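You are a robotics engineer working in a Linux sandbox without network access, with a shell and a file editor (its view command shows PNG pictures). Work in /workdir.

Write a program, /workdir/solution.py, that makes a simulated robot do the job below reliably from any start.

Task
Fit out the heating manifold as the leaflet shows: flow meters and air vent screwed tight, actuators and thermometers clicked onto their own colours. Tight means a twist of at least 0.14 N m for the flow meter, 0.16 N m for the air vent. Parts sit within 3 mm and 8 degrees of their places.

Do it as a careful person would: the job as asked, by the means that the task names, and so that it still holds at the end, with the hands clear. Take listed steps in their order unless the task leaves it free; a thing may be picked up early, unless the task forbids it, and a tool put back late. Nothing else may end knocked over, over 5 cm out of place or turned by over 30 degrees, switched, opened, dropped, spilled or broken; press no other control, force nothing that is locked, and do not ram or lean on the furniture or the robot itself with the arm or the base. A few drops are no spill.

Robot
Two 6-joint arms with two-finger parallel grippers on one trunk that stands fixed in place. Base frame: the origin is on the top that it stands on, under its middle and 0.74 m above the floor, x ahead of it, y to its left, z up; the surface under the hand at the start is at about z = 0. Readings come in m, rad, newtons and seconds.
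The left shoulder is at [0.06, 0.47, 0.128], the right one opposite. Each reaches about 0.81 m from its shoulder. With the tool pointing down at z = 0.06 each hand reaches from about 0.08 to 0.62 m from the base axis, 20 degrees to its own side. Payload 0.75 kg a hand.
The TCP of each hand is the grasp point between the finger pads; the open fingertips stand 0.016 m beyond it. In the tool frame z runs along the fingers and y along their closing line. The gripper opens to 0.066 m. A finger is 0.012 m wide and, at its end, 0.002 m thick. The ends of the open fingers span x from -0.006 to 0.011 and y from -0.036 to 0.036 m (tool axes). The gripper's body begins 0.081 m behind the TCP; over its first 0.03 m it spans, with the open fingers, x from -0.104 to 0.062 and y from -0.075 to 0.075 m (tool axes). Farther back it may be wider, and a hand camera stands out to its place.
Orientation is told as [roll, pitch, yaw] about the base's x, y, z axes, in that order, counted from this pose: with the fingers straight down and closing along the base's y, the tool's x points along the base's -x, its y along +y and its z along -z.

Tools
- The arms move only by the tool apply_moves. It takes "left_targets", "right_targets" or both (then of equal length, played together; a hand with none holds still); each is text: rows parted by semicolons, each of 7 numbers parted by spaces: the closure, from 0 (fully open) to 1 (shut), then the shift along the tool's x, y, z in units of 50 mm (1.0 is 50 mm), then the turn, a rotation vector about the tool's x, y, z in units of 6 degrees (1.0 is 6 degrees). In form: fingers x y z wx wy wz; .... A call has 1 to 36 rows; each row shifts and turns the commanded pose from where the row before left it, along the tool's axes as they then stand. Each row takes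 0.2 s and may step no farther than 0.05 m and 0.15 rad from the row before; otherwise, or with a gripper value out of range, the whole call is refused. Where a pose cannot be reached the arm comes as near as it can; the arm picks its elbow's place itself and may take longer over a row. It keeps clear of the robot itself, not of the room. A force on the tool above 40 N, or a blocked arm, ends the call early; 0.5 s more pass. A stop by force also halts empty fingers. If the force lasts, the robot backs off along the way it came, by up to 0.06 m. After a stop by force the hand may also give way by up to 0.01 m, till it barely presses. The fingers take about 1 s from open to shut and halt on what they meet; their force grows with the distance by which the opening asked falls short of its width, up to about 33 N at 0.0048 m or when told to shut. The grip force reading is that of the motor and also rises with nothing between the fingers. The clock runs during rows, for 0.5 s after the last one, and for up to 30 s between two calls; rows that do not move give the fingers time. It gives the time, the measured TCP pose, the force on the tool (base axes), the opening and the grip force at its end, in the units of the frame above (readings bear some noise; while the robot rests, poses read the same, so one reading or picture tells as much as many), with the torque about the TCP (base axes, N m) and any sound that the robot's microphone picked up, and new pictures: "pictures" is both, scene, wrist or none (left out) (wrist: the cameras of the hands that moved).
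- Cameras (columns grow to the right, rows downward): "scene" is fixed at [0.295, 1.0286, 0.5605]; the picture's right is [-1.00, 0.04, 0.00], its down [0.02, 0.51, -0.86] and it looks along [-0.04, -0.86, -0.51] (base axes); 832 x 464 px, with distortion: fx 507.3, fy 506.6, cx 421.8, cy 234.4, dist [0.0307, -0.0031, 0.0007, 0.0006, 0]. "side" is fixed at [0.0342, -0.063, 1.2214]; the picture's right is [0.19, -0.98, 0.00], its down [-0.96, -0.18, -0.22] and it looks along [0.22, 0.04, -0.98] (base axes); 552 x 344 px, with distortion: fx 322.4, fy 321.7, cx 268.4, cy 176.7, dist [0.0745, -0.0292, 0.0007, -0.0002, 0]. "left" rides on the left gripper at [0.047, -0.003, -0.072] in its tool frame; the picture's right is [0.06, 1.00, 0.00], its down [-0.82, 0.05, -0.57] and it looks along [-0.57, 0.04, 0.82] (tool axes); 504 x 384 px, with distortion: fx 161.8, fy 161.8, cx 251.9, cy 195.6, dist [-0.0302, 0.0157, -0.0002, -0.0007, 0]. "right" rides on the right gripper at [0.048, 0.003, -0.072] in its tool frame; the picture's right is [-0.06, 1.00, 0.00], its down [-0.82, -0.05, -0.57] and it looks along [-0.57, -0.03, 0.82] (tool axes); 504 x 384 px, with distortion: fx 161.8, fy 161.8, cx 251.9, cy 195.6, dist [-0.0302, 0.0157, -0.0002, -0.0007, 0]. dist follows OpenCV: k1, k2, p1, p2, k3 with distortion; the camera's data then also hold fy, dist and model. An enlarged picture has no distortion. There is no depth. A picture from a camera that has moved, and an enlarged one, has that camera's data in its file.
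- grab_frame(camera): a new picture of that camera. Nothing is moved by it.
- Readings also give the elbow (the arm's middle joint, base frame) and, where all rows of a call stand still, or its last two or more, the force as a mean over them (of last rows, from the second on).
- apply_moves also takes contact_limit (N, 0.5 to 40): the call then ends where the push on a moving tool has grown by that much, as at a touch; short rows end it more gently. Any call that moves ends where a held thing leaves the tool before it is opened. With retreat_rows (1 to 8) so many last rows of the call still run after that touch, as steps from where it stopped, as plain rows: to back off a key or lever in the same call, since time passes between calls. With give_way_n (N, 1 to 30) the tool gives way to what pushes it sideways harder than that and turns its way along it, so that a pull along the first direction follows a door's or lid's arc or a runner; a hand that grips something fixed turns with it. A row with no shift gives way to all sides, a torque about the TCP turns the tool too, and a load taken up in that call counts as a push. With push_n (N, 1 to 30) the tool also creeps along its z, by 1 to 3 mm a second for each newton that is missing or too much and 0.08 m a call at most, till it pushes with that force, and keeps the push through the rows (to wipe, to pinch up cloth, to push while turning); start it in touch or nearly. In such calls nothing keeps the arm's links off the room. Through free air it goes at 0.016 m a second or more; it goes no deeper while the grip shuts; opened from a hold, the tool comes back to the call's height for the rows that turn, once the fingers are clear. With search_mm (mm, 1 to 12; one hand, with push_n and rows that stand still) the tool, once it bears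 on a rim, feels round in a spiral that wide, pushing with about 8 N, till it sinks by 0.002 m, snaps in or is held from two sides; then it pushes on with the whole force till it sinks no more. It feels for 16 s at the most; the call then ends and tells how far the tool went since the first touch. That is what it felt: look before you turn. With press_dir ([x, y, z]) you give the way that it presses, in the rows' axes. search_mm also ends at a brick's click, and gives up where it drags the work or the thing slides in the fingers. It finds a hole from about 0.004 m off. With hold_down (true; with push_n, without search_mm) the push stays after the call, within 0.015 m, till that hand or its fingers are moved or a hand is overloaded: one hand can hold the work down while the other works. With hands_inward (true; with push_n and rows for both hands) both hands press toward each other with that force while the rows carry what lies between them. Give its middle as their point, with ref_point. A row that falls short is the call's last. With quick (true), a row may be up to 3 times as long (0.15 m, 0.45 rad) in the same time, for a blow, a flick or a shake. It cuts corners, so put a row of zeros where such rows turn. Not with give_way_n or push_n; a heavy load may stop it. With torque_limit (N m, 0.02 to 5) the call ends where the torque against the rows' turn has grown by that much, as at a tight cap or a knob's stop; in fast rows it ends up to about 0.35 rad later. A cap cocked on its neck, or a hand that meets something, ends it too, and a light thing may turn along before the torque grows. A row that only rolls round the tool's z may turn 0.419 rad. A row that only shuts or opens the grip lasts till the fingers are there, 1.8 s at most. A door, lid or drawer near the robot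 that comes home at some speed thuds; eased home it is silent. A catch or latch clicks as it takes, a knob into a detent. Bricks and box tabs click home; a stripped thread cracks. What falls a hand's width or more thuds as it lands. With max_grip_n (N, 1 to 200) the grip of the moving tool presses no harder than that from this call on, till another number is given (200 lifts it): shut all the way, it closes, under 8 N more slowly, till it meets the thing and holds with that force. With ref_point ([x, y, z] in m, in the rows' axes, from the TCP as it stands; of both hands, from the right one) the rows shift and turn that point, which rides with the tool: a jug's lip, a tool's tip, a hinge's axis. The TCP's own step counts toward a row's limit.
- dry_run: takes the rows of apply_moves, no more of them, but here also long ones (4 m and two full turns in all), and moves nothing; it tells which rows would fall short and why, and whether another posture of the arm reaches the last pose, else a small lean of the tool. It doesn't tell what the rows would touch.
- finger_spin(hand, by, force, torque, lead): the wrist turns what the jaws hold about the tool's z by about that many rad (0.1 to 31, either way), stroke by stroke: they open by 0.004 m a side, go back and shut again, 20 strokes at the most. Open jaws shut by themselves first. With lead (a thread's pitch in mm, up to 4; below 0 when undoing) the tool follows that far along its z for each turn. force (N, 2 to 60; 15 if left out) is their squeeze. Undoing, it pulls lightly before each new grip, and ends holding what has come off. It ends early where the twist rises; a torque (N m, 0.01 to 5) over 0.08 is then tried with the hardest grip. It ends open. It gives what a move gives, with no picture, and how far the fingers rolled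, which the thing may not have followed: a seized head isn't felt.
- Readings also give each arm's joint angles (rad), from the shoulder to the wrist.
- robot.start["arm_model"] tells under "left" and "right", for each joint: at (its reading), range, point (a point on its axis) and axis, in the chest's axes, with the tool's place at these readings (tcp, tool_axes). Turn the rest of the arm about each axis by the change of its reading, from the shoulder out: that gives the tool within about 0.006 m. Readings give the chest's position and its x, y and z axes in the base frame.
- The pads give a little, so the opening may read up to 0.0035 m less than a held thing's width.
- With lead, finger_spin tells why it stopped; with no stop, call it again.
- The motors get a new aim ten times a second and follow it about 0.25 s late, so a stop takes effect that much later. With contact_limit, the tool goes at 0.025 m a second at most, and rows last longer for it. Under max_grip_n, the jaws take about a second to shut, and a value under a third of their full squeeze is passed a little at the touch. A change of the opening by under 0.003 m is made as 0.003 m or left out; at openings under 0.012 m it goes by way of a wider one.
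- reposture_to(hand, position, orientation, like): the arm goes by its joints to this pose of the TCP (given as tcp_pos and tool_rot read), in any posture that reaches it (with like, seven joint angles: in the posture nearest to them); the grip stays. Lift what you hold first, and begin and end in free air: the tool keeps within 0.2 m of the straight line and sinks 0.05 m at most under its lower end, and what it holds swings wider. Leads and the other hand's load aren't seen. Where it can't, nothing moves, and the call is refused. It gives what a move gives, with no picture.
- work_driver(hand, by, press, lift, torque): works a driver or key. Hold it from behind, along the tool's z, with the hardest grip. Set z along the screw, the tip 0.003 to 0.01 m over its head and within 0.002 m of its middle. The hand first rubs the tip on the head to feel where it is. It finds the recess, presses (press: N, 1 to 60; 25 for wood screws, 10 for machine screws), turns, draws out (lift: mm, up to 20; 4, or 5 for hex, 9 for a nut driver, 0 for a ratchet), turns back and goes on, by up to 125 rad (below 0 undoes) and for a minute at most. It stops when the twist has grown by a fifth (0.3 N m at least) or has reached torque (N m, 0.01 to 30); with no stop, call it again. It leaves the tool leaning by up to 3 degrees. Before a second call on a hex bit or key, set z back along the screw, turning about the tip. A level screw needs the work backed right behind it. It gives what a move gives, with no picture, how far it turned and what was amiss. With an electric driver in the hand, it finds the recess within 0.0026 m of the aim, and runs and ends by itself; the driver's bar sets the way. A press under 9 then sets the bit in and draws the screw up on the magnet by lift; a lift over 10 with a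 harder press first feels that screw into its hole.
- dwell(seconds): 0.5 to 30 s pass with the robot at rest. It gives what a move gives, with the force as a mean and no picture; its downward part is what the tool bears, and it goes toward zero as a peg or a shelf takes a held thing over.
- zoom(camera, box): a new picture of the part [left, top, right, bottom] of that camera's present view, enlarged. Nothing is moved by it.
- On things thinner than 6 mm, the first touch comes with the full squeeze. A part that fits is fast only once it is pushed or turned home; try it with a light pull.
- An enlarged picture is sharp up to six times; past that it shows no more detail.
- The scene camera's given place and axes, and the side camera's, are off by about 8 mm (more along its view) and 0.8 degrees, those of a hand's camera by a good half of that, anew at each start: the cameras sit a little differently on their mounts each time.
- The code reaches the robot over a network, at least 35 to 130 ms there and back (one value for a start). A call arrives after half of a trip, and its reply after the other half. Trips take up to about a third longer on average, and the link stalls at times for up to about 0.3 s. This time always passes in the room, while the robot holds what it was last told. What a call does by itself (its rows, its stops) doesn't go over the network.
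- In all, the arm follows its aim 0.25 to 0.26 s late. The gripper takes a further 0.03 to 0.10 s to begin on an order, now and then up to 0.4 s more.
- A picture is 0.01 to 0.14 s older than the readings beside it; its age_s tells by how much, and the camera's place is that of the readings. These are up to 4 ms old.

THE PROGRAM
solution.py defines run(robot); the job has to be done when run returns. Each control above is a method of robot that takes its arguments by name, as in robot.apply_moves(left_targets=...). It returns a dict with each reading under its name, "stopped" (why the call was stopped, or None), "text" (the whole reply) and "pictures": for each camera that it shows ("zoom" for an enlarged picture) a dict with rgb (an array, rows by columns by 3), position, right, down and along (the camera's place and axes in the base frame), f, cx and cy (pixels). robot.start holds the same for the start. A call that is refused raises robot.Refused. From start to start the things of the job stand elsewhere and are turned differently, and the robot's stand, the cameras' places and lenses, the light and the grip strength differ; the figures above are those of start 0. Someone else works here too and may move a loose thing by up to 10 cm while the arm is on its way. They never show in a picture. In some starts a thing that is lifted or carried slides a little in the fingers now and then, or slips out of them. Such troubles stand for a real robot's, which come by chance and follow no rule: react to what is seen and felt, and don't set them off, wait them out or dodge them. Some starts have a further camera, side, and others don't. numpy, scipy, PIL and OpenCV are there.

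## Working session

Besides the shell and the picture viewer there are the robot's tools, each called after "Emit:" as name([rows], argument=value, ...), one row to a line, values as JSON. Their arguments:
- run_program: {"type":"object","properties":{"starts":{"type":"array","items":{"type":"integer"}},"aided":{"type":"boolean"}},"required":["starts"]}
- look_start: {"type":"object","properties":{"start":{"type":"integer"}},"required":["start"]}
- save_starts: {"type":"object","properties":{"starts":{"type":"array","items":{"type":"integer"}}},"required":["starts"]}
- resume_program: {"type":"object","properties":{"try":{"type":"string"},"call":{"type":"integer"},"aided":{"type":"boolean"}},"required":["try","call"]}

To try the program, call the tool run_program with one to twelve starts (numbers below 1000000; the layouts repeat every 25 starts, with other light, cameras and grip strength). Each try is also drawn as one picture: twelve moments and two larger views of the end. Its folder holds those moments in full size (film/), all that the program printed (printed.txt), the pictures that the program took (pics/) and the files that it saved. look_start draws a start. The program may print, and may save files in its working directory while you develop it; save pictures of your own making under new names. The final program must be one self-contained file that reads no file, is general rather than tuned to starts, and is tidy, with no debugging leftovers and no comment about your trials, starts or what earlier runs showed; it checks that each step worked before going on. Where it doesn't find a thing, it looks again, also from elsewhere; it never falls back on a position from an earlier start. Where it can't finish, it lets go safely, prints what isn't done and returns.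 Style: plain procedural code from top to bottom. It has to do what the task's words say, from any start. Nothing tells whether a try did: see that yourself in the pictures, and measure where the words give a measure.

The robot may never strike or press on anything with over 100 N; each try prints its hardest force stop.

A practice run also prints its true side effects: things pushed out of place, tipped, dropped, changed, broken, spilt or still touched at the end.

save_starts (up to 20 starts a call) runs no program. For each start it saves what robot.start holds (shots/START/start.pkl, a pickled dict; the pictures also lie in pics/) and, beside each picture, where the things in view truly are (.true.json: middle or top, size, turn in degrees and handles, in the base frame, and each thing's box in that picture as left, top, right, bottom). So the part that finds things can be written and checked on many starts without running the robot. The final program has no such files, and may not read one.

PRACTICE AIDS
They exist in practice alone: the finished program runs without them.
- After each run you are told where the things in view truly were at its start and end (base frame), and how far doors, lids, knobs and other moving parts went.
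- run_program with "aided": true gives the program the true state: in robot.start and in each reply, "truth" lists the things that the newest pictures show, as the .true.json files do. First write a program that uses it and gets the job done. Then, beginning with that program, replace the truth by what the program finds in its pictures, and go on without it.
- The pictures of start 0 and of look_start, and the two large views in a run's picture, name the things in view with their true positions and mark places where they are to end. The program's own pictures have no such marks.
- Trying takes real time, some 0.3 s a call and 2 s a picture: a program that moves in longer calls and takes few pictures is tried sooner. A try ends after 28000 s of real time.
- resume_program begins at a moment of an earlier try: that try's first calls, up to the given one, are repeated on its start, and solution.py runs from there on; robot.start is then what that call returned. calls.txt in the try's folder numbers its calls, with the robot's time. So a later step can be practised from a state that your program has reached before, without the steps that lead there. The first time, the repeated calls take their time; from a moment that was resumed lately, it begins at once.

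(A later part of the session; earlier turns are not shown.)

View /tmp/a.png

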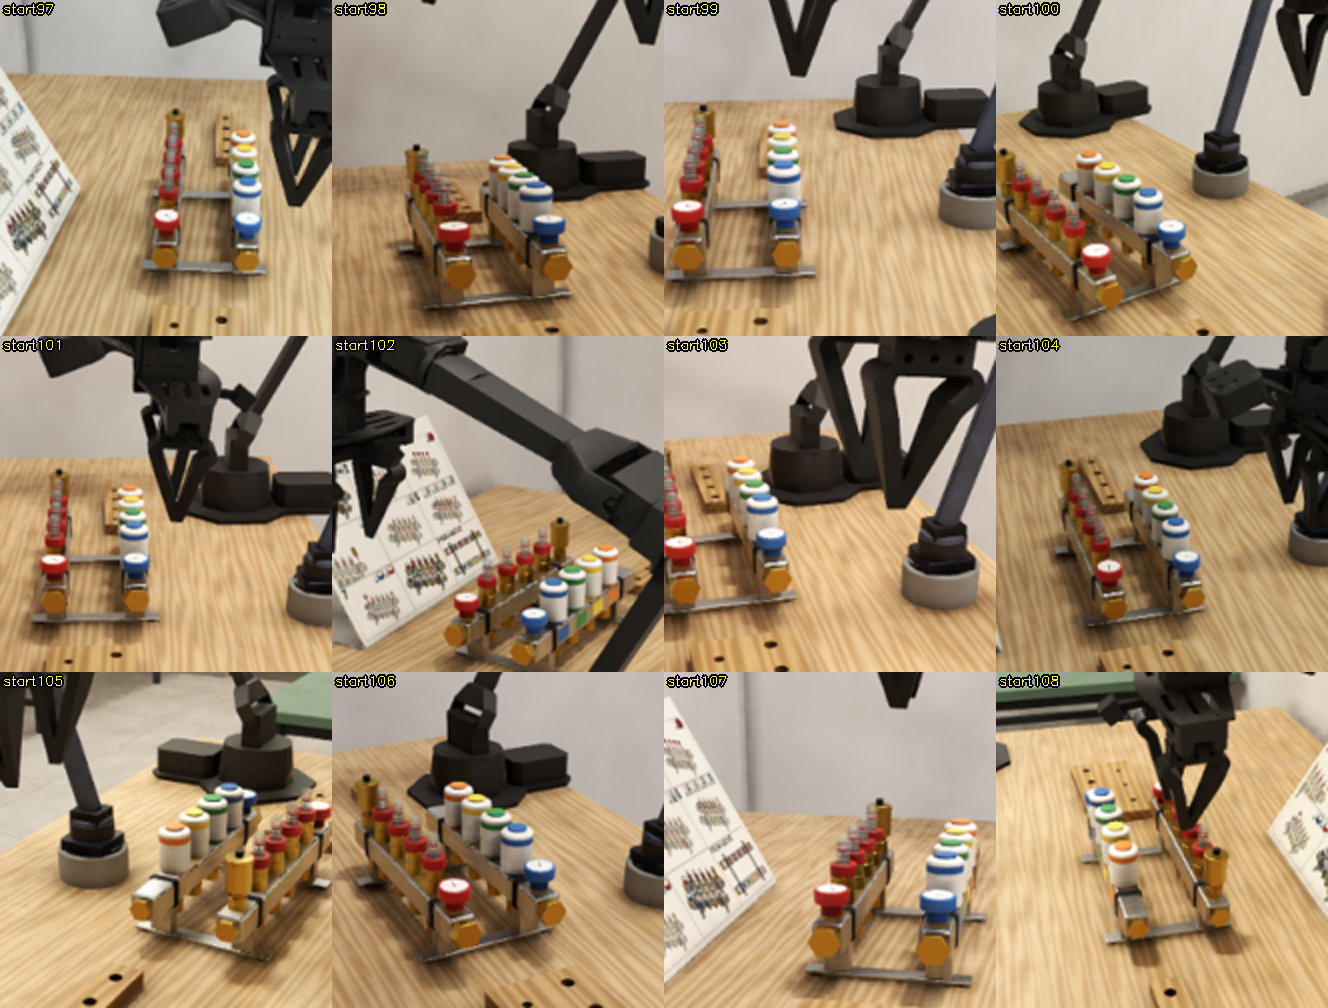

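```bash
cd /workdir && ls runs/056_start105 && cat runs/056_start105/printed.txt | head -40 && ls src && cat src/j*.py | head -300
```

```text
calls.txt
film
film.png
pics
printed.txt
solution.py
The manifold is fitted out.
a_head.py
b_geom.py
c_move.py
d_see.py
e_calib.py
f_find.py
g_plan.py
h_handle.py
i_mount.py
j_job.py
# ---------------------------------------------------------------- recovering

def back_off(job, arm):
    """Takes the hand up and away from the work, and empties it."""
    if arm["pressing"]:
        ease(arm)
    if arm["held"] and arm["gap"] < .006:
        job["scene"], arm["held"] = tool_pose(arm)[0], None
    if not arm["held"] and arm["closure"] == 1:
        set_fingers(arm, arm["gap"] + .01)
    p = tool_pose(arm)[0]
    follow(arm, [risen(arm, arm["q"], min(p[2] + rise, .19)) for rise in (.015, .03, .06, .1)], pace=.5)
    if arm["held"]:
        put_back(job, arm)


def find_manifold_again(job):
    """Finds the manifold from above by its ports and all that is on them."""
    tried = []
    for arm in job["arms"] * 2:
        centre, R = job["manifold"]
        view = view_from_above(job, arm, centre, .24, .22, tried)
        if not view:
            continue
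        starts = [(centre + [x, y, 0], R) for x, y in zip(*grid(*[np.arange(-2, 3) * .01] * 2))]
        headings = turn_of(R)[2] + np.radians(np.arange(-21, 22, 3))
        starts += [pose_of(ports) for ports in guess_ports(job, view, centre, .11, headings)]
        fits = []
        for spot, axes in starts:
            motion = np.concatenate([(spot - centre) * [1, 1, 0], turn_of(axes @ R.T) * UP])
            pivot = centre + motion[:3]
            things = [moved(seen_from(thing, centre, R), pivot, turn(motion[3:]) @ R) for thing in fixtures(job)]
            found = fit(view, things, pivot, [.008, .008, .001, .004, .004, .06], .005, rounds=7)
            fits.append((found["quality"], motion + found["motion"]))
        quality, motion = max(fits, key=lambda entry: entry[0])
        note("manifold again", quality, motion * 1000)  #dbg
        if quality > .5:
            job["manifold moved"] = False
            return move_manifold(job, centre, motion)
    raise Trouble("the manifold is not found again")


def check_port(job, name, port):
    """Looks whether a part of this name stands on the port, and notes what is so."""
    part, tried = placed(job, name, port) or home_of(job, name, port), []
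    forget(job, part)
    job["parts"].append(part)
    for _ in range(3):
        arm = nearer_arm(job, part["foot"])
        view = view_from_above(job, arm, middle(part), .14, .06, tried)
        try:
            if view and inspect(job, arm, part, view) and colour_match(job, view, part)[0] > .2:
                return
        except Trouble:
            if job["manifold moved"]:
                find_manifold_again(job)
    forget(job, part)


def recover(job, name, port):
    """After a mishap, frees the hands and finds out where everything is."""
    for arm in job["arms"]:
        if not is_parked(arm):
            back_off(job, arm)
    job["surveyed"] = not lacking(job["parts"])
    if job["manifold moved"]:
        find_manifold_again(job)
    for number, rack in job["racks"].items():
        if distance_to(rack, job["scene"]) < .03:
            find_rack(job, number)
    at_port = norm((job["scene"] - home_of(job, name, port)["foot"])[:2]) < .04
    if placed(job, name, port) or (at_port and name in lacking(job["parts"])):
        check_port(job, name, port)
    job["surveyed"] = not lacking(job["parts"])
    survey(job, job["scene"] * [1, 1, 0])
    job["surveyed"] = True
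    for part in loose_parts(job, job["troublesome"]):
        if part["detail"] < 1500:
            look_again(job, part, .07)


# ---------------------------------------------------------------- the job

def prepare(job):
    """Calibrates both arms and finds everything on the table."""
    for arm in job["arms"]:
        calibrate_on_manifold(job, arm)
    note(job["manifold"][0] * 1000, "rings", job["rings"].ravel())  #dbg
    find_leaflet(job)
    for number in range(len(RACKS)):
        find_rack(job, number)
    survey(job)
    job["surveyed"] = True


def steps_of(job):
    """The leaflet's steps, with each actuator on the seat whose ring has its colour."""
    colours = linear_sum_assignment(-job["rings"])[1]
    actuators = {4 + seat: f"{ACTUATOR_COLOURS[colour]} actuator" for seat, colour in enumerate(colours)}
    return [(actuators[port] if name == "actuator" else name, port) for name, port in STEPS]


def make_room(job, parts):
    """Takes a fresh look at parts that no grasp suits.

    One that is still hemmed in is to be reached from the side or, if it lies, is dragged clear.
    """
    for part in parts:
        part.update({"hemmed in": part.get("hemmed in", 0) + 1, "way out": np.zeros(3)})
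        draggable = part["hemmed in"] > 1 and abs(part["axis"][2]) < .4
        for share, arm in product((.95, .85, .75), job["arms"]) if draggable else ():
            worth, *plan = plan_drag(job, arm, part, share)
            note("drag", worth, share, plan[2:], tool_pose(arm, plan[1])[1][:, 2] if plan else "")  #dbg
            if worth > 0:
                return drag(job, arm, part, *plan)
        look_again(job, part, .12)
        worth, shift = plan_way_out(job, part) if part["hemmed in"] > 1 else (-1, None)
        note("way out", worth, shift)  #dbg
        if worth > 0:
            part["way out"] = shift
    raise Trouble("no grasp brings it to its place")


def advance(job, name, port):
    """Does the next thing that this step needs. A part that stands crooked on its port is lifted off and set on anew."""
    part = placed(job, name, port)
    if part and not part["crooked"]:
        return screw_tight(job, part) if kind_of(part) in SCREWED else press_home(job, part)
    parts, home = [part] if part else loose_parts(job, name), home_of(job, name, port)
    if not parts:
        raise Trouble(f"no {name} is found")
    plan = plan_carry(job, parts, home)
    if not plan:
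        return make_room(job, parts)
    arm, part, place, grasp, q_pick, q_place = plan
    pick_up(job, arm, part, grasp, q_pick)
    if place is home:
        mount_held(job, arm, name, port, q_place)
    else:
        lay_down(job, arm, place, q_place)


def is_done(job, name, port):
    return bool(placed(job, name, port)) and placed(job, name, port)["fast"]


def do_step(job, name, port):
    """Works on one step till it is done, recovering from what goes wrong."""
    mishaps, in_order, job["vain searches"] = [], True, 0
    for arm in job["arms"]:
        arm["shunned"] = []
    for _ in range(40):
        if is_done(job, name, port) or job["vain searches"] > 2:
            break
        job["troublesome"] = name if len(mishaps) > 1 else None
        note("=====", name, port, "t", max(arm["reply"]["time_s"] for arm in job["arms"]), "" if in_order else mishaps[-1]); save_job(job, str(_D["n"]))  #dbg
        try:
            (advance if in_order else recover)(job, name, port)
            in_order = True
        except job["faults"] as trouble:
            mishaps.append(trouble)
            in_order = False
    if not is_done(job, name, port):
        raise Trouble(f"the {name} could not be fitted: {mishaps[-1] if mishaps else 'it does not sit fast'}")


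def finish(job):
    """Empties the hands and parks both arms."""
    for arm in job["arms"]:
        try:
            if not is_parked(arm):
                back_off(job, arm)
                travel(job, arm, PARKED)
        except job["faults"] as trouble:
            print(f"The {arm['side']} arm could not be parked: {trouble}.")


def run(robot):
    job = {"arms": [make_arm(robot, side) for side in SHOULDERS], "busy": None, "manifold": None, "manifold moved": False,
           "rings": np.zeros((4, 4)), "parts": [], "racks": {}, "surveyed": False, "scene": np.array([.3, 0, 0]),
           "troublesome": None, "vain searches": 0, "faults": (Trouble, robot.Refused, ValueError, cv2.error),
           "wood": np.array([.23, .38, 5.1]), "leaflet": leaflet_body(np.array([.42, 0, 0]), 0, .45)}
    try:
        prepare(job)
        for name, port in steps_of(job):
            do_step(job, name, port)
    except job["faults"] as trouble:
        print(f"Stopped: {trouble}.")
    finish(job)
    undone = [name for name, port in steps_of(job) if not is_done(job, name, port)]
    print("Not done: " + ", ".join(undone) + "." if undone else "The manifold is fitted out.")
```

```bash
cd /workdir && cat src/a_head.py && cat sm lg rx && head -5 runs/056_start105/calls.txt && wc -l runs/056_start105/calls.txt && ls runs/056_start105/pics | wc -l
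```

```text
"""Fits out the heating manifold as its leaflet shows.

Each arm first calibrates itself on the manifold's ports with its hand camera. The loose parts are found by their
colours and measured by fitting their outlines. Every part is then picked, measured in the fingers, set on its
place, screwed tight or clicked home, and checked. Lengths are in metres unless a table says millimetres.
"""
from itertools import product

import cv2
import numpy as np
from scipy.ndimage import grey_dilation
from scipy.optimize import least_squares, linear_sum_assignment
from scipy.spatial.transform import Rotation

# ---------------------------------------------------------------- the robot

SHOULDERS = {"left": np.array([.06, .47, .128]), "right": np.array([.06, -.47, .128])}
UPPER_ARM, UPPER_BEND, FOREARM, HAND_LENGTH = .30585, .19595, .3, .1997
JOINT_LOW = np.array([-2.3, -1.7, .15, -2.4, .25, -2.95])
JOINT_HIGH = np.array([2.3, 1.2, 2.95, 2.4, 2.14, 2.95])
JOINT_PLAY = np.array([2.5, 12.5, 5.5, 1.5, 2, 1]) / 1000
JOINT_STIFFNESS = np.array([75, 350, 270, 55, 100, 40])
LEFT_SIGNS = np.array([-1, 1, 1, -1, 1, -1])
PARKED = np.array([0, -.5, 1.65, 0, 1.9, 0])
FULL_GAP = .066
FINGERTIP, HAND_CAMERA = np.array([0, 0, .0155]), np.array([.047, 0, -.072])
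# Expected errors: joint readings (6), camera place and turn on the hand (3 + 3), arm base place and turn (3 + 3).
ERROR_SPREAD = np.array([30, 15, 15, 60, 40, 70, 5, 5, 7, 8, 8, 8, 2, 2, 2, 7, 7, 1]) / 1000
# Cross-sections of a finger in tool axes, mm: z, x from, x to, inner and outer y counted from the opening.
FINGER = np.array([[15.5, -2.5, 8, 0, 1.5], [0, -9.5, 10.5, 1.5, 9], [-35, -25.5, 18, 5, 24], [-52, -33, 27, 7, 26.5],
                   [-72, -26, 21, 8, 26]]) / 1000
# Balls round the gripper's body and its two camera stalks in tool axes, mm: x, y, z, radius.
HAND_BALLS = np.array([[x, y, -95, 22] for x in (-14, 8) for y in (-56, -28, 0, 28, 56)]
                      + [[50, 0, -83, 16], [30, 0, -100, 17], [-50, 0, -115, 20], [0, 0, -140, 42], [0, 0, -190, 42]]
                      + [[-85, y, z, 21] for y in (-12, 12) for z in (-102, -120)]) / 1000

# ---------------------------------------------------------------- the things

ACTUATOR_COLOURS = ("blue", "green", "yellow", "orange")
PORT_LEVEL = .092


def actuator_profile(colour):
    return [(15.8, 0, "white"), (19.55, 0, "white"), (19.55, 36.9, colour), (19.55, 45, "white"),
            (19.55, 47.8, "white"), (15.4, 51.9, "white"), (11.6, 51.9, colour), (11.6, 54.7, colour), (0, 54.7, ""),
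            (0, 33, "grey"), (15.8, 33, "grey")]


def thermometer_profile(colour):
    return [(0, 0, "steel"), (3.3, 0, "steel"), (4.25, 1.45, "steel"), (4.25, 14.1, colour), (17.5, 14.1, colour),
            (18.35, 14.95, colour), (18.35, 27.1, colour), (16.7, 28.3, colour), (15.5, 28.3, "white"), (0, 28.3, "")]


def boss_profile(inner, outer, colour):
    return [(inner, -16, ""), (outer, -16, colour), (outer, 0, colour), (inner, 0, "brass")]


# Every thing is a solid of revolution, mm: radius, height, and the look of the face that starts at this corner.
PROFILES = {
    "flow meter": [(0, 0, "brass"), (5.7, 0, "brass"), (6.95, 1.85, "brass"), (6.95, 9.05, "black"), (7.25, 9.25, "black"),
                   (7.25, 10.9, "black"), (6.9, 11.1, "brass"), (6.9, 13, "brass"), (11.5, 13, "brass"),
                   (12.7, 14.2, "brass"), (12.7, 25.9, "brass"), (11.5, 27.05, "brass"), (7, 27.05, "glass"),
                   (7, 66, "glass"), (4.9, 69.2, "glass"), (0, 69.2, "")],
    "collar": [(8, 0, "red"), (13.3, 0, "red"), (14.1, .8, "red"), (14.1, 12.35, "red"), (13.3, 13.15, "red"),
               (8, 13.15, "red"), (7.6, 12.75, "red"), (7.6, .4, "red")],
    "air vent": [(0, 0, "brass"), (3.7, 0, "brass"), (4.9, 1.85, "brass"), (4.9, 13, "brass"), (8.95, 13, "brass"),
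                 (8.95, 17, "brass"), (14.95, 21.05, "brass"), (14.95, 54, "brass"), (16, 54, "brass"),
                 (16, 59.65, "brass"), (4.8, 59.65, "black"), (4.8, 67.4, "black"), (4.1, 68.1, "black"), (0, 68.1, "")],
    "valve insert": [(0, 0, "brass"), (5.85, 0, "brass"), (7, 1.8, "brass"), (7, 3.85, "black"), (7.25, 4.05, "black"),
                     (7.25, 5.75, "black"), (7, 5.95, "brass"), (7, 8.85, "black"), (7.25, 9.05, "black"),
                     (7.25, 10.7, "black"), (7, 10.9, "brass"), (7, 13.35, "steel"), (9.55, 13.35, "steel"),
                     (9.55, 25.3, "steel"), (8.9, 26.05, "steel top"), (1.9, 26.05, "steel"), (1.9, 31.9, "steel"),
                     (0, 31.9, "")],
    **{f"{colour} actuator": actuator_profile(colour) for colour in ACTUATOR_COLOURS},
    **{f"{colour} thermometer": thermometer_profile(colour) for colour in ("red", "blue")},
    "meter port": boss_profile(7.3, 13, "brass"),
    "vent port": boss_profile(5.3, 11, "brass"),
    **{f"{colour} port": boss_profile(4.9, 11, colour) for colour in ("red", "blue")},
    "seat": [(7.3, -16, ""), (17, -16, "ring"), (17, -13.3, "ring"), (14, -13.3, "brass"), (14, 0, "brass"),
             (7.3, 0, "brass")],
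}
PROFILES["collared meter"] = (PROFILES["flow meter"][:12] + [(r, z + 27.1, "red") for r, z, _ in PROFILES["collar"][1:6]]
                              + [(7, 40.25, "glass")] + PROFILES["flow meter"][13:])
# Thin dark lines round a part, mm: radius, height.
LINES = {**{name: [(6.9, height) for height in (43.4, 49.4, 55.4, 61.4)] for name in ("flow meter", "collared meter")},
         **{f"{colour} actuator": [(19.6, 32.7)] for colour in ACTUATOR_COLOURS}}
# The tops of the ports from the manifold's middle, mm.
PORTS = ([(name, x, y) for name, x in (("meter port", 55), ("seat", -55)) for y in (82.5, 27.5, -27.5, -82.5)]
         + [("vent port", 55, -140.5), ("red port", 55, 137.5), ("blue port", -55, 137.5)])
# The two wooden racks beside the manifold, mm: where to look for them from its middle, their half sizes, their holes.
RACKS = [((0, 330), (60, 109), [(-28, y) for y in (81, 27, -27, -81)] + [(32, y) for y in (66, 0, -66)]),
         ((-40, -335), (21, 109), [(0, y) for y in (81, 27, -27, -81)])]
RACK_HEIGHT = .021
# How the axis of a loose part may lean from upright, degrees: as it commonly rests, and if it is balanced or propped up.
RESTS = {"meter": (98, 70), "collar": (0, 90), "vent": (88,), "insert": (0, 78, 90), "actuator": (90, 0, 180, 144),
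         "thermometer": (0, 45, 90, 25, 180)}
SLANTS = {kind: range(0, 91 if kind == "collar" else 181, 12) for kind in RESTS}
# Where the fingers may hold a part, mm: width, height, and how good that is.
HOLDS = {"meter": [(25, 20.6, 0), (14, 40, -.5), (14, 50, -.7)], "collar": [(28, 7, 0), (28, 9.5, -.2)],
         "vent": [(30, 32, 0), (30, 42, 0)], "insert": [(19, 20, 0), (19, 23, -.2)],
         "actuator": [(39, 22, 0), (39, 34, 0)], "thermometer": [(36.6, 21, 0), (36.6, 24, -.2)]}
# For each kind of part: the level of its foot over the port's top when it is home; how far above home it is clear of its
# place, meets it, and has surely entered; and the fingertips' height on it and their opening when they work it from above.
MOUNTS = {"meter": dict(level=-.0125, clear=.0125, meets=.0125, entered=.009, touch=.0165, gap=.033),
          "collar": dict(level=.0146, clear=.0422, meets=.0422, entered=.037, touch=.0131, gap=.019),
          "vent": dict(level=-.0125, clear=.0125, meets=.0125, entered=.009, touch=.032, gap=.041),
          "insert": dict(level=-.0133, clear=.0133, meets=.0133, entered=.0108, touch=.026, gap=.01),
          "actuator": dict(level=-.0116, clear=.03, meets=.0116, entered=.0075, touch=.0547, gap=.008),
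          "thermometer": dict(level=-.0131, clear=.0131, meets=.0131, entered=.0095, touch=.0283, gap=.008)}
THREAD_PITCH = .0015
TIGHT = {"meter": .14, "vent": .16}
SCREWED, CLICKED, PLUGS = ("meter", "vent"), ("actuator", "thermometer"), ("meter", "vent", "insert", "thermometer")
# The leaflet's steps: which part goes on which port. The actuators' seats are read from the coloured rings.
STEPS = ([("flow meter", port) for port in range(4)] + [("collar", port) for port in range(4)] + [("air vent", 8)]
         + [("valve insert", port) for port in range(4, 8)] + [("actuator", port) for port in range(4, 8)]
         + [("red thermometer", 9), ("blue thermometer", 10)])
KIT = [name for name, _ in STEPS if name != "actuator"] + [f"{colour} actuator" for colour in ACTUATOR_COLOURS]
NAMES = list(dict.fromkeys(KIT))
# Colours relative to the table's wood: log red/green, log green/blue, log green, and the spread of each.
TONES = {
    "wood": [(0, 0, 0, .03, .04, .1), (.07, .08, -.27, .04, .05, .15), (.14, .15, -.7, .06, .08, .3),
             (-.05, -.08, .16, .03, .04, .08)],
    "brass": [(.15, .58, -.46, .12, .2, .35), (-.04, .25, .1, .08, .17, .22)],
    "white": [(-.16, -.28, .3, .045, .06, .17), (-.1, -.2, 0, .05, .06, .22)],
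    "grey": [(-.14, -.26, .05, .045, .06, .3), (-.09, -.18, -.4, .05, .06, .35)],
    "glass": [(-.1, -.17, -.1, .055, .07, .22), (0, -.11, -.41, .1, .08, .22)],
    "black": [(.25, .3, -1.45, .15, .22, .4), (0, 0, -1.3, .1, .17, .45)],
    "red": [(1, 0, -1.6, .27, .2, .5), (.72, -.16, -.8, .22, .11, .3), (.4, -.2, -.4, .15, .08, .25)],
    "blue": [(-.55, -.72, -.56, .14, .1, .35), (-.28, -.5, -.4, .12, .1, .4)],
    "green": [(-.67, .2, -.28, .17, .13, .35), (-.4, 0, -.15, .14, .11, .3)],
    "yellow": [(.02, .66, -.15, .07, .22, .25), (-.08, .4, .2, .05, .22, .15)],
    "orange": [(.4, .46, -.48, .09, .16, .25), (.22, .2, -.13, .09, .2, .2)],
}

#!/usr/bin/env python3
# summary of runs: one token per action, mishaps spelled out
import sys,glob,re
for pat in sys.argv[1:]:
  for d in sorted(glob.glob('/workdir/runs/'+pat+'*')):
    L=open(d+'/out.txt').read().splitlines(); out=[]; last=None; cur=''
    steps=[l for l in L if '=====' in l]
    taps=sum(' above ' in l for l in L); stag=sum('staging' in l for l in L); press=sum('push 6 0' in l for l in L)
    tw=[np for np in (re.findall(r'[-\d.]+',l.split('twists')[1]) for l in L if 'twists' in l)]
    print(d.split('/')[-1], 'prep',steps[0].split(' t ')[1].split()[0] if steps else None,'acts',len(steps),'taps',taps,'staging',stag,'twists',' '.join(t[-1] for t in tw),'|',L[-1][:50])
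    for l in steps:
        m=re.match(r'(\[\d+\]) ===== (.*) t ([\d.]+) (.+)',l)
        if m: print('    ',m[1],m[2],':',m[4][:110])
    for l in L:
        if '   >' in l and 'torque grew' not in l and 'heard: snap' not in l: print('    ',re.sub(r'; the commanded.*| +>|apply_moves \{\}','',l)[:130])
#!/bin/sh
# lg RUN [from call] [to call] [width]
d=$(ls -d /workdir/runs/$1* | tail -1)
awk -v a=${2:-0} -v b=${3:-99999} '{ if (match($0,/^\[[0-9]+\]/)) n=substr($0,2,RLENGTH-2)+0; if (n>=a && n<=b) print }' $d/out.txt | grep -v -E "${X:-saved|settle}" | sed -E 's/ sd \[.*//; s/; the commanded pose.*//; s/  +/ /g; s/\[ /[/g' | cut -c1-${4:-150}
#!/bin/sh
# runs a script inside the replay namespace
PYTHONPATH=/workdir/dev:$PYTHONPATH exec python3 -c "
import sys
exec(open('/workdir/dev/rp.py').read())
sys.argv=sys.argv[1:]
exec(compile(open(sys.argv[0]).read(),sys.argv[0],'exec'))" "$@"
1 3.2 s apply_moves
2 4.1 s apply_moves
3 6.3 s apply_moves
4 6.4 s zoom
5 8.9 s apply_moves
782 runs/056_start105/calls.txt
232
```

```bash
cd /workdir && cat src/h_handle.py
```

```text
# ---------------------------------------------------------------- picking and laying down

def settle(arm, held, goal, aside, above, tries):
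    """Brings the foot of what the tool holds to the goal, correcting for what the joints' friction leaves.

    It tries again while the foot is farther aside or above than this, or too low.
    """
    p, R = pose_for(held, goal, tool_pose(arm)[1])
    for _ in range(tries):
        reply = slide(arm, p, R, rest=1, pace=.5)
        miss = miss_of(arm, held, goal)
        note("  settle", miss * 1000)  #dbg
        if reply["stopped"] or (miss[2] > .003 and reply[arm["side"] + "_contact_force"][2] > 25):
            arm["shunned"].append(arm["q"])
            raise Trouble("the hand has met something")
        if norm(miss[:2]) < aside and -max(.001, above / 2) < miss[2] < above:
            return
    if tries > 1 and norm(miss) > .008:
        arm["shunned"].append(joints_for(arm, p, R))
        raise Trouble("the hand does not get to its place")


def miss_of(arm, held, goal):
    return moved(held, *tool_pose(arm))["foot"] - goal["foot"]


def push_in(arm, held, goal, depth, stride, forces, limit=36):
    """Pushes what the tool holds down toward the goal till it is this near or clicks.

    The next of the forces, each a push and a sideways shake, is only used while it sticks, and only
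    if the force reading is going to stay under the limit.
    """
    R, slack, level = tool_pose(arm)[1], arm["aim"] - arm["q"], 0
    slack[1] = JOINT_PLAY[1]
    slack = np.clip(slack, -JOINT_PLAY, JOINT_PLAY)
    miss = miss_of(arm, held, goal)
    while miss[2] > depth and level < len(forces):
        q = joints_for(arm, *pose_for(held, raised(goal, max(miss[2] - stride, 0)), R)) + slack
        if np.isnan(q).any():
            raise Trouble("the place is out of reach")
        force, shake = forces[level]
        angles = np.arange(6) * 2.6 + level
        sideways = np.column_stack([np.cos(angles), np.sin(angles), 0 * angles])[:6 * (shake > 0)] * shake
        reply = press(arm, q, held["foot"], np.vstack([sideways, np.zeros(3)]) - UP * force)
        before, miss = miss, miss_of(arm, held, goal)
        note("  push", force, shake, st(arm, goal, held))  #dbg
        level += before[2] - miss[2] < .0015
        coming = reply[arm["side"] + "_contact_force"][2] + forces[min(level, len(forces) - 1)][0] - force
        if reply["stopped"] or clicked(reply) or coming > limit:
            break
    return miss


def come_close(job, arm, part, grasp, q):
    """Looks at the part once more from just above, and lowers the open fingers toward it."""
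    planned, (p, R) = dict(part), tool_pose(arm, q)
    take_turn(job, arm)
    arm["closure"] = closure_for(grasp["width"] + SPARE_GAP)
    job["scene"] = middle(part)
    travel(job, arm, joints_for(arm, p + way_out(part) + UP * PICK_RISE, R))
    failures = part.get("failures", 0)
    part.update(trust=0, failures=failures + 1)
    if "port" in part:
        inspect(job, arm, part)
    else:
        note_parts(job, look_at(arm, middle(part), .075), middle(part), .12, part)
        if part["trust"] < .8 - .1 * failures:
            arm["shunned"].append(q)
            raise Trouble("the part is not seen where it was")
    poses = np.array([q, joints_for(arm, *pose_for(grasp, part, R))])
    before, now = clearance(arm, poses, hand_balls(grasp["width"] + SPARE_GAP), obstacles(job, [part]))
    if (part["name"] != planned["name"] or norm(middle(part) - middle(planned)) > .008
            or angle_between(part["axis"], planned["axis"]) > .12 or not now > min(before, .004) - .003):
        part["failures"] = failures + .3
        arm["shunned"] += [q] * (failures > 0)
        raise Trouble("the part does not lie as it was thought to")
    settle(arm, grasp, moved(part, way_out(part) + UP * (.004 if way_out(part).any() else .022), np.eye(3)), .002, .01, 1)


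def drag(job, arm, part, grasp, q, shift):
    """Pinches a lying part lightly with the fingertips, draws it along the table, and looks where it has come to lie."""
    come_close(job, arm, part, grasp, q)
    settle(arm, grasp, raised(part, .005), .0015, .003, 3)
    settle(arm, grasp, raised(part, -.001), .003, .002, 3)
    set_fingers(arm, 0, force=8)
    start, (p, R) = part["foot"], tool_pose(arm)
    follow(arm, line_to(arm, p + shift - UP * .002, R, joints_for(arm, p - UP * .002, R)), pace=.2)
    note("  dragged", (tool_pose(arm)[0] - p) * 1000, shift * 1000, arm["gap"], arm["reply"][arm["side"] + "_contact_force"])  #dbg
    part.update(foot=start + (tool_pose(arm)[0] - p) * [1, 1, 0], failures=0)
    ease(arm)
    set_fingers(arm, grasp["width"] + SPARE_GAP + .006)
    slide(arm, tool_pose(arm)[0] + UP * PICK_RISE, R, pace=.4)
    note_parts(job, look_at(arm, middle(part), .075), middle(part), .12, part)
    if norm(part["foot"] - start) > .015:
        part["hemmed in"] = 0


def grip(job, arm, part, grasp, q):
    """Brings the open fingers round the part and shuts them."""
    settle(arm, grasp, part, .0015, .002, 3)
    set_fingers(arm, 0)
    held = seen_from(part, *tool_pose(arm))
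    note("  gripped", arm["gap"] * 1000, arm["reply"][arm["side"] + "_gripper_force"], held["foot"] * 1000, held["axis"], grasp["foot"] * 1000)  #dbg
    arm["held"] = dict(solid(part["name"], held["foot"] * [1, 0, 1], unit(held["axis"] * [1, 0, 1])), width=grasp["width"])
    forget(job, part)
    if not has_grip(arm):
        arm["shunned"].append(q)
        arm["held"] = None
        raise Trouble("the fingers do not find the part")


def pick_up(job, arm, part, grasp, q):
    """Grips the part and lifts it. Fingers that went in from the side come out that way, whatever happens."""
    come_close(job, arm, part, grasp, q)
    outside = tool_pose(arm)
    try:
        grip(job, arm, part, grasp, q)
    finally:
        if way_out(part).any():
            slide(arm, *outside, pace=.25)
    p, R = tool_pose(arm, q)
    slide(arm, p + way_out(part) + UP * PICK_RISE, R, pace=.5, rest=1)
    check_grip(arm)


def has_grip(arm):
    return -.0036 < arm["gap"] - arm["held"]["width"] < .004


def check_grip(arm):
    if not has_grip(arm):
        raise Trouble("the part is not in the fingers as it should be")


def measure_held(arm, view):
    """Finds how the part lies in the fingers, searching wider if it has slid or swung."""
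    p, R = tool_pose(arm)
    pad, expected = p + R @ [.002, 0, .006], moved(arm["held"], p, R)
    best = dict(things=[expected], merit=-1, roughly=0)
    for slips, swings in [([0], [0]), ([-.006, .006], [0]), (np.arange(-3, 4) * .004, np.arange(-4, 5) * .2),
                          ([-.006, -.003, .003, .006], [-.1, 0, .1])]:
        held = best["things"][0] if len(swings) == 3 else expected
        for slip, swing in zip(*grid(slips, swings)):
            spin = turn(R[:, 1] * swing)
            found = dict(things=[moved(held, pad - spin @ (pad - held["axis"] * slip), spin)])
            for reach in (.002, .0007):
                found = fit(view, found["things"], pad, [.003, .001, .003, .03, .1, .03], reach, axes=R, rounds=5)
            now = found["things"][0]
            change = .3 * angle_between(now["axis"], expected["axis"]) + 5 * norm(middle(now) - middle(expected))
            best = max(best, dict(found, merit=found["quality"] - change), key=lambda found: found["merit"])
        if best["merit"] > .62:
            break
    held = seen_from(best["things"][0], p, R)
    note("  held", best["quality"], best["roughly"], best.get("points"), (held["foot"] - arm["held"]["foot"]) * 1000, np.degrees(np.cross(arm["held"]["axis"], held["axis"])))  #dbg
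    if best["roughly"] > .5:
        arm["held"] = held
    return best["roughly"] > .5


def hover(job, arm, place, q, rise):
    """Carries the part to just over a place and measures it there. Returns the picture of both.

    If the part has shifted in the fingers, the hand's way of holding it there is chosen anew.
    """
    for _ in range(3):
        goal = joints_for(arm, *pose_for(arm["held"], raised(place, rise), tool_pose(arm, q)[1]))
        travel(job, arm, goal)
        check_grip(arm)
        before = arm["held"]
        view = look_at(arm, np.vstack([hull_of(moved(before, *tool_pose(arm))), hull_of(raised(place, rise / 4))]), .012)
        if not measure_held(arm, view):
            raise Trouble("the part is not seen in the fingers")
        if norm(arm["held"]["foot"] - before["foot"]) < .004 and angle_between(arm["held"]["axis"], before["axis"]) < .1:
            return view
        scores, joints = ways_to_hold(arm, place, rise, bodies_round(job, place), [as_grasp(arm["held"])])
        if scores[0] < 0:
            break
        q = joints[0]
    raise Trouble("the part has shifted too far in the fingers")


def let_go(job, arm, part, rise):
    """Opens the fingers, notes the part as left there, and lifts the hand off it."""
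    ease(arm)
    p, R = tool_pose(arm)
    set_fingers(arm, arm["held"]["width"] + SPARE_GAP)
    arm["held"] = None
    job["parts"] += [part] if part else []
    slide(arm, p + UP * rise, R, pace=.4, rest=0)


def lay_down(job, arm, place, q):
    """Sets the held part on the table."""
    hover(job, arm, place, q, .035)
    settle(arm, arm["held"], raised(place, .005), .002, .004, 2)
    push_in(arm, arm["held"], raised(place, -.003), .0005, .002, [(2, 0)])
    let_go(job, arm, dict(place, detail=0), PICK_RISE)


def put_back(job, arm):
    """Sets the held part on a free spot of the table as it happens to be held, and lets go of it."""
    held = moved(arm["held"], *tool_pose(arm))
    for lean in np.radians([*RESTS[kind_of(held)], 0, 45]):
        for place in staging_places(job, held, arm, arm, lean):
            scores, joints = ways_to_hold(arm, place, .04, obstacles(job), [as_grasp(arm["held"])])
            if scores[0] > 0:
                travel(job, arm, joints_for(arm, *pose_for(arm["held"], raised(place, .04), tool_pose(arm, joints[0])[1])))
                push_in(arm, arm["held"], raised(place, -.02), .0005, .005, [(2, 0)])
                job["scene"] = middle(place)
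                return let_go(job, arm, None, PICK_RISE)
    raise Trouble("no place to put the part back")
```

```bash
cd /workdir && for s in 86 92; do echo "== $s"; awk '/===== insert/{f=1} /===== .*actuator/{f=0} f' runs/055_start$s/printed.txt | cut -c1-200 | grep -E "=====|inspect|push" ; done
```

```text
== 86
== 92
```

```bash
cd /workdir && ls runs/055_start86 | head -20; for s in 86 92; do echo "== $s"; awk '/===== valve insert/{f=1} /===== .*actuator/{f=0} f' runs/055_start$s/out.txt | sed -E 's/  +/ /g; s/\[ /[/g'| cut -c1-150 | grep -E "=====|inspect|push" ; done
```

```text
calls.pkl
calls.txt
dbg
film
film.png
job_117.pkl
job_145.pkl
job_160.pkl
job_182.pkl
job_215.pkl
job_240.pkl
job_276.pkl
job_291.pkl
job_310.pkl
job_342.pkl
job_361.pkl
job_388.pkl
job_409.pkl
job_411.pkl
job_412.pkl
== 86
[484] ===== valve insert 4 t 933.100 
[494] ===== valve insert 4 t 955.200 the hand does not get to its place
[497] push 2 0 -2.8,-0.1,47.7 t0.9 Fz2
[498] push 2 0 -2.9,-0.1,40.0 t0.7 Fz3
[499] push 2 0 -2.5,-0.2,32.4 t0.7 Fz4
[500] push 2 0 -2.0,-0.2,25.2 t0.6 Fz3
[501] push 2 0 -2.0,-0.6,21.4 t0.6 Fz9
[502] push 2 0 -1.9,-0.8,21.3 t0.7 Fz15
[507] ===== valve insert 4 t 983.900 
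[526] push 2 0 0.6,1.3,17.5 t0.6 Fz3
[527] push 4 0 1.4,0.6,13.9 t0.2 Fz2
[528] push 4 0 0.3,0.2,10.1 t0.1 Fz4
[529] push 4 0 0.4,0.9,9.7 t0.3 Fz8
[530] push 8 2 -0.1,-0.4,5.6 t0.1 Fz7
[531] push 8 2 -0.3,0.1,5.1 t0.2 Fz12
[532] push 15 0 -0.3,0.3,4.8 t0.3 Fz16
[533] push 22 0 -0.3,0.3,4.8 t0.4 Fz27
[537] inspect valve insert 0.754 125 [0.58 1.07 4.27] [-0.61 -0.63] 0.824
[537] ===== valve insert 4 t 1041.500 
[541] inspect valve insert 0.636 120 [0.69 -0.09 3.24] [0.62 0.63] 0.777
[545] push 6 0 -1.6,0.9,5.5 t0.7 Fz5
[546] push 6 0 -1.2,-0.2,4.5 t0.2 Fz17
[547] push 14 0 -1.4,-0.4,3.0 t0.0 Fz22
[548] push 14 0 -1.6,-0.3,1.5 t0.2 Fz21
[549] push 14 0 -1.6,-0.3,1.4 t0.2 Fz21
[550] push 21 0 -1.5,-0.4,1.1 t0.2 Fz29
[553] inspect valve insert 0.620 142 [0.42 -0.75 -0.45] [0.69 0.11] 0.759
[553] ===== valve insert 5 t 1065.300 
[568] push 2 0 -0.5,-0.7,11.2 t0.2 Fz-2
[569] push 2 0 -0.5,-0.5,9.6 t0.0 Fz6
[570] push 8 2 0.5,-0.5,5.6 t0.1 Fz11
[571] push 8 2 0.4,0.2,4.8 t0.5 Fz12
[572] push 15 0 0.2,-0.1,3.4 t0.2 Fz14
[573] push 22 0 0.0,-0.2,2.9 t0.1 Fz18
[577] inspect valve insert 0.717 131 [0.17 -0.11 1.67] [-0.11 0.36] 0.758
[577] ===== valve insert 5 t 1116.500 
[581] inspect valve insert 0.616 131 [-0.08 -0.62 2.57] [1.2 -0.28] 0.783
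[586] push 6 0 -0.5,1.2,3.4 t0.7 Fz3
[587] push 6 0 -0.1,0.8,3.1 t0.2 Fz18
[588] push 14 0 -0.2,1.2,1.2 t0.2 Fz19
[589] push 14 0 -0.3,1.2,1.2 t0.2 Fz18
[590] push 21 0 -0.3,1.2,1.2 t0.2 Fz24
[591] push 26 0 -0.3,1.2,1.2 t0.2 Fz28
[594] inspect valve insert 0.568 141 [0.44 -1.55 2.41] [-1.89 4.13] 0.727
[594] ===== valve insert 6 t 1142.000 
[610] push 2 0 0.5,1.0,19.1 t0.2 Fz0
[611] push 2 0 0.0,-0.7,14.5 t0.2 Fz2
[612] push 2 0 0.2,0.7,13.9 t0.2 Fz4
[613] push 4 0 -0.2,0.5,10.2 t0.2 Fz3
[614] push 4 0 -0.2,0.5,8.0 t0.1 Fz11
[615] push 8 2 0.2,0.1,5.6 t0.4 Fz9
[616] push 8 2 0.1,0.2,4.3 t0.6 Fz10
[617] push 15 0 -0.2,0.1,2.8 t0.6 Fz21
[618] push 15 0 -0.2,0.0,2.8 t0.7 Fz22
[619] push 22 0 -0.2,0.0,2.8 t0.7 Fz24
[623] inspect valve insert 0.701 173 [0.22 0.95 2.06] [-0.02 -0.24] 0.761
[623] ===== valve insert 6 t 1197.500 
[627] inspect valve insert 0.652 101 [0.16 -0.08 0.56] [1.09 -0.32] 0.755
[627] ===== valve insert 7 t 1208.800 
[645] push 2 0 0.5,0.9,15.8 t0.3 Fz-0
[646] push 4 0 0.2,-0.4,12.9 t0.2 Fz3
[647] push 4 0 0.3,0.2,11.6 t0.1 Fz2
[648] push 4 2 0.1,0.5,9.4 t0.3 Fz1
[649] push 8 2 0.2,-0.1,6.0 t0.1 Fz6
[650] push 8 2 0.3,-0.3,5.0 t0.1 Fz13
[651] push 15 0 0.4,-0.5,3.0 t0.2 Fz15
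[652] push 15 0 0.3,-0.5,3.0 t0.2 Fz16
[653] push 22 0 0.1,-0.5,0.1 t0.2 Fz24
[654] push 22 0 0.1,-0.5,0.1 t0.2 Fz24
[658] inspect valve insert 0.628 168 [0.35 0.07 -0.36] [1.1 0.17] 0.758
== 92
[484] ===== valve insert 4 t 908.000 
[498] push 2 0 0.2,0.1,8.9 t0.1 Fz4
[499] push 8 2 0.2,-0.4,5.4 t0.0 Fz4
[500] push 8 2 0.2,-0.3,4.8 t0.3 Fz15
[501] push 15 0 0.0,-0.4,1.8 t0.2 Fz15
[502] push 15 0 0.0,-0.4,1.8 t0.2 Fz15
[503] push 22 0 -0.0,-0.3,1.2 t0.1 Fz22
[507] inspect valve insert 0.683 163 [0.71 0.53 0.54] [-0.79 -0.22] 0.781
[507] ===== valve insert 5 t 955.800 
[520] push 2 0 -0.8,0.2,16.6 t0.3 Fz-0
[521] push 4 0 0.2,-0.7,13.2 t0.5 Fz-1
[522] push 4 0 0.8,0.2,12.3 t0.2 Fz3
[523] push 4 2 -0.3,-0.0,8.8 t0.5 Fz2
[524] push 8 2 0.8,0.3,3.4 t0.2 Fz7
[525] push 8 2 0.7,0.7,1.7 t0.2 Fz11
[526] push 8 2 0.8,0.7,1.4 t0.2 Fz5
[527] push 15 0 0.8,0.5,0.1 t0.2 Fz16
[528] push 22 0 0.6,0.4,-0.8 t0.2 Fz22
[532] inspect valve insert 0.699 165 [0.56 0.5 -1.75] [0.51 0.52] 0.796
[532] ===== valve insert 6 t 1010.200 
[545] push 2 0 -0.3,-0.3,11.1 t0.5 Fz2
[546] push 2 0 -0.1,-0.1,8.6 t0.4 Fz6
[547] push 8 2 0.2,0.3,2.8 t0.1 Fz8
[548] push 8 2 0.3,0.5,2.5 t0.3 Fz13
[549] push 15 0 0.3,0.5,2.5 t0.3 Fz22
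[550] push 22 0 0.2,0.4,2.4 t0.3 Fz25
[554] inspect valve insert 0.690 163 [0.87 0.59 1.31] [0.37 0.38] 0.787
[554] ===== valve insert 7 t 1051.000 
[565] push 2 0 -0.2,-0.3,12.2 t0.0 Fz4
[566] push 2 0 -0.7,-0.4,8.2 t0.0 Fz4
[567] push 8 2 0.9,0.6,4.2 t0.0 Fz8
[568] push 8 2 1.2,0.8,2.4 t0.3 Fz12
[569] push 8 2 1.2,0.8,2.1 t0.3 Fz11
[570] push 15 0 1.1,0.7,0.4 t0.1 Fz16
[571] push 15 0 1.1,0.7,0.4 t0.1 Fz16
[572] push 22 0 1.2,0.7,0.4 t0.2 Fz23
[576] inspect valve insert 0.696 161 [0.51 0.6 -0.6 ] [0.7 -0.13] 0.759
```

```bash
cd /workdir && cat dev/build.py; ls dev; ls runs/056_start105/pics | tail -70 | tr '\n' ' '
```

```text
"""build.py [final | experiment file]: joins src/*.py into solution.py"""
import sys, glob
text=''.join(open(f).read() for f in sorted(glob.glob('/workdir/src/*.py')))
if sys.argv[1:]==['final']:
    text=''.join(l for l in text.splitlines(True) if '#dbg' not in l).rstrip()+'\n'
else:
    for f in sys.argv[1:]: text+='\n'+open(f).read()
    text+=open('/workdir/dev/spy.py').read()
open('/workdir/solution.py','w').write(text)
ba.py
ba0.pkl
ba4.pkl
ba9.pkl
base0.py
build.py
cal0.py
d0.py
ends.py
man0.py
mont.py
refine.py
rp.py
same.py
shapes0.py
spy.py
t_aim.py
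t_ba.py
t_find.py
t_fine.py
t_fine2.py
t_k.py
t_orbit.py
t_plan.py
t_play.py
t_tones.py
v0.py
x1.py
x10.py
x2.py
x3.py
x4.py
x5.py
x6.py
x7.py
x8.py
x9.py
556_zoom.json 556_zoom.png 558_zoom.json 558_zoom.png 564_zoom.json 564_zoom.png 580_zoom.json 580_zoom.png 583_zoom.json 583_zoom.png 589_zoom.json 589_zoom.png 606_zoom.json 606_zoom.png 608_zoom.json 608_zoom.png 615_zoom.json 615_zoom.png 629_zoom.json 629_zoom.png 631_zoom.json 631_zoom.png 639_zoom.json 639_zoom.png 654_zoom.json 654_zoom.png 657_zoom.json 657_zoom.png 666_zoom.json 666_zoom.png 680_zoom.json 680_zoom.png 684_zoom.json 684_zoom.png 699_zoom.json 699_zoom.png 701_zoom.json 701_zoom.png 713_zoom.json 713_zoom.png 715_zoom.json 715_zoom.png 728_zoom.json 728_zoom.png 732_zoom.json 732_zoom.png 738_zoom.json 738_zoom.png 758_zoom.json 758_zoom.png 761_zoom.json 761_zoom.png 769_zoom.json 769_zoom.png 783_zoom.json 783_zoom.png 786_zoom.json 786_zoom.png 792_zoom.json 792_zoom.png 811_zoom.json 811_zoom.png 813_zoom.json 813_zoom.png 822_zoom.json 822_zoom.png 824_zoom.json 824_zoom.png 837_zoom.json 837_zoom.png 
```

```bash
cd /workdir && ls runs/056_start105/pics/*_zoom.png | tail -42 | head -24 > /tmp/l.txt; cat /tmp/l.txt | xargs -n1 basename | tr '\n' ' '; python3 dev/mont.py 6 260 $(cat /tmp/l.txt); cat dev/mont.py
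```

```text
469_zoom.png 472_zoom.png 481_zoom.png 496_zoom.png 529_zoom.png 533_zoom.png 539_zoom.png 556_zoom.png 558_zoom.png 564_zoom.png 580_zoom.png 583_zoom.png 589_zoom.png 606_zoom.png 608_zoom.png 615_zoom.png 629_zoom.png 631_zoom.png 639_zoom.png 654_zoom.png 657_zoom.png 666_zoom.png 680_zoom.png 684_zoom.png import sys, cv2, numpy as np
def mont(ims, cols, out='/tmp/a.png', w=None, labels=None):
    ims=[cv2.imread(i) if isinstance(i,str) else i for i in ims]
    w=w or ims[0].shape[1]
    ims=[cv2.resize(i,(w,int(round(i.shape[0]*w/i.shape[1]))),interpolation=cv2.INTER_AREA) for i in ims]
    h=max(i.shape[0] for i in ims)
    ims=[np.vstack([i,np.zeros((h-i.shape[0],w,3),np.uint8)]) for i in ims]
    if labels:
        for i,l in zip(ims,labels): cv2.putText(i,l,(3,13),0,.45,(0,0,0),3); cv2.putText(i,l,(3,13),0,.45,(0,255,255),1)
    while len(ims)%cols: ims.append(np.zeros_like(ims[0]))
    cv2.imwrite(out,np.vstack([np.hstack(ims[r:r+cols]) for r in range(0,len(ims),cols)]))
if __name__=='__main__':
    cols=int(sys.argv[1]); w=int(sys.argv[2]); fs=sys.argv[3:]
    mont(fs,cols,w=w,labels=[f.split('/')[-1][:-4] for f in fs])
def plot(x,y,title='',line=False,size=260):
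    im=np.full((size,size,3),255,np.uint8); x,y=np.array(x,float),np.array(y,float)
    u=np.int32(np.column_stack([20+(x-x.min())/(np.ptp(x)+1e-9)*(size-30),size-20-(y-y.min())/(np.ptp(y)+1e-9)*(size-45)]))
    if line: cv2.polylines(im,[u],False,(200,180,150),1)
    for p in u: cv2.circle(im,tuple(map(int,p)),2,(160,0,0),-1)
    cv2.putText(im,f'{title} y {y.min():.2f}..{y.max():.2f}',(3,12),0,.4,(0,0,0)); cv2.putText(im,f'x {x.min():.1f}..{x.max():.1f}',(3,size-4),0,.4,(0,0,0)); cv2.rectangle(im,(0,0),(size,size),(0,0,0)); return im
```

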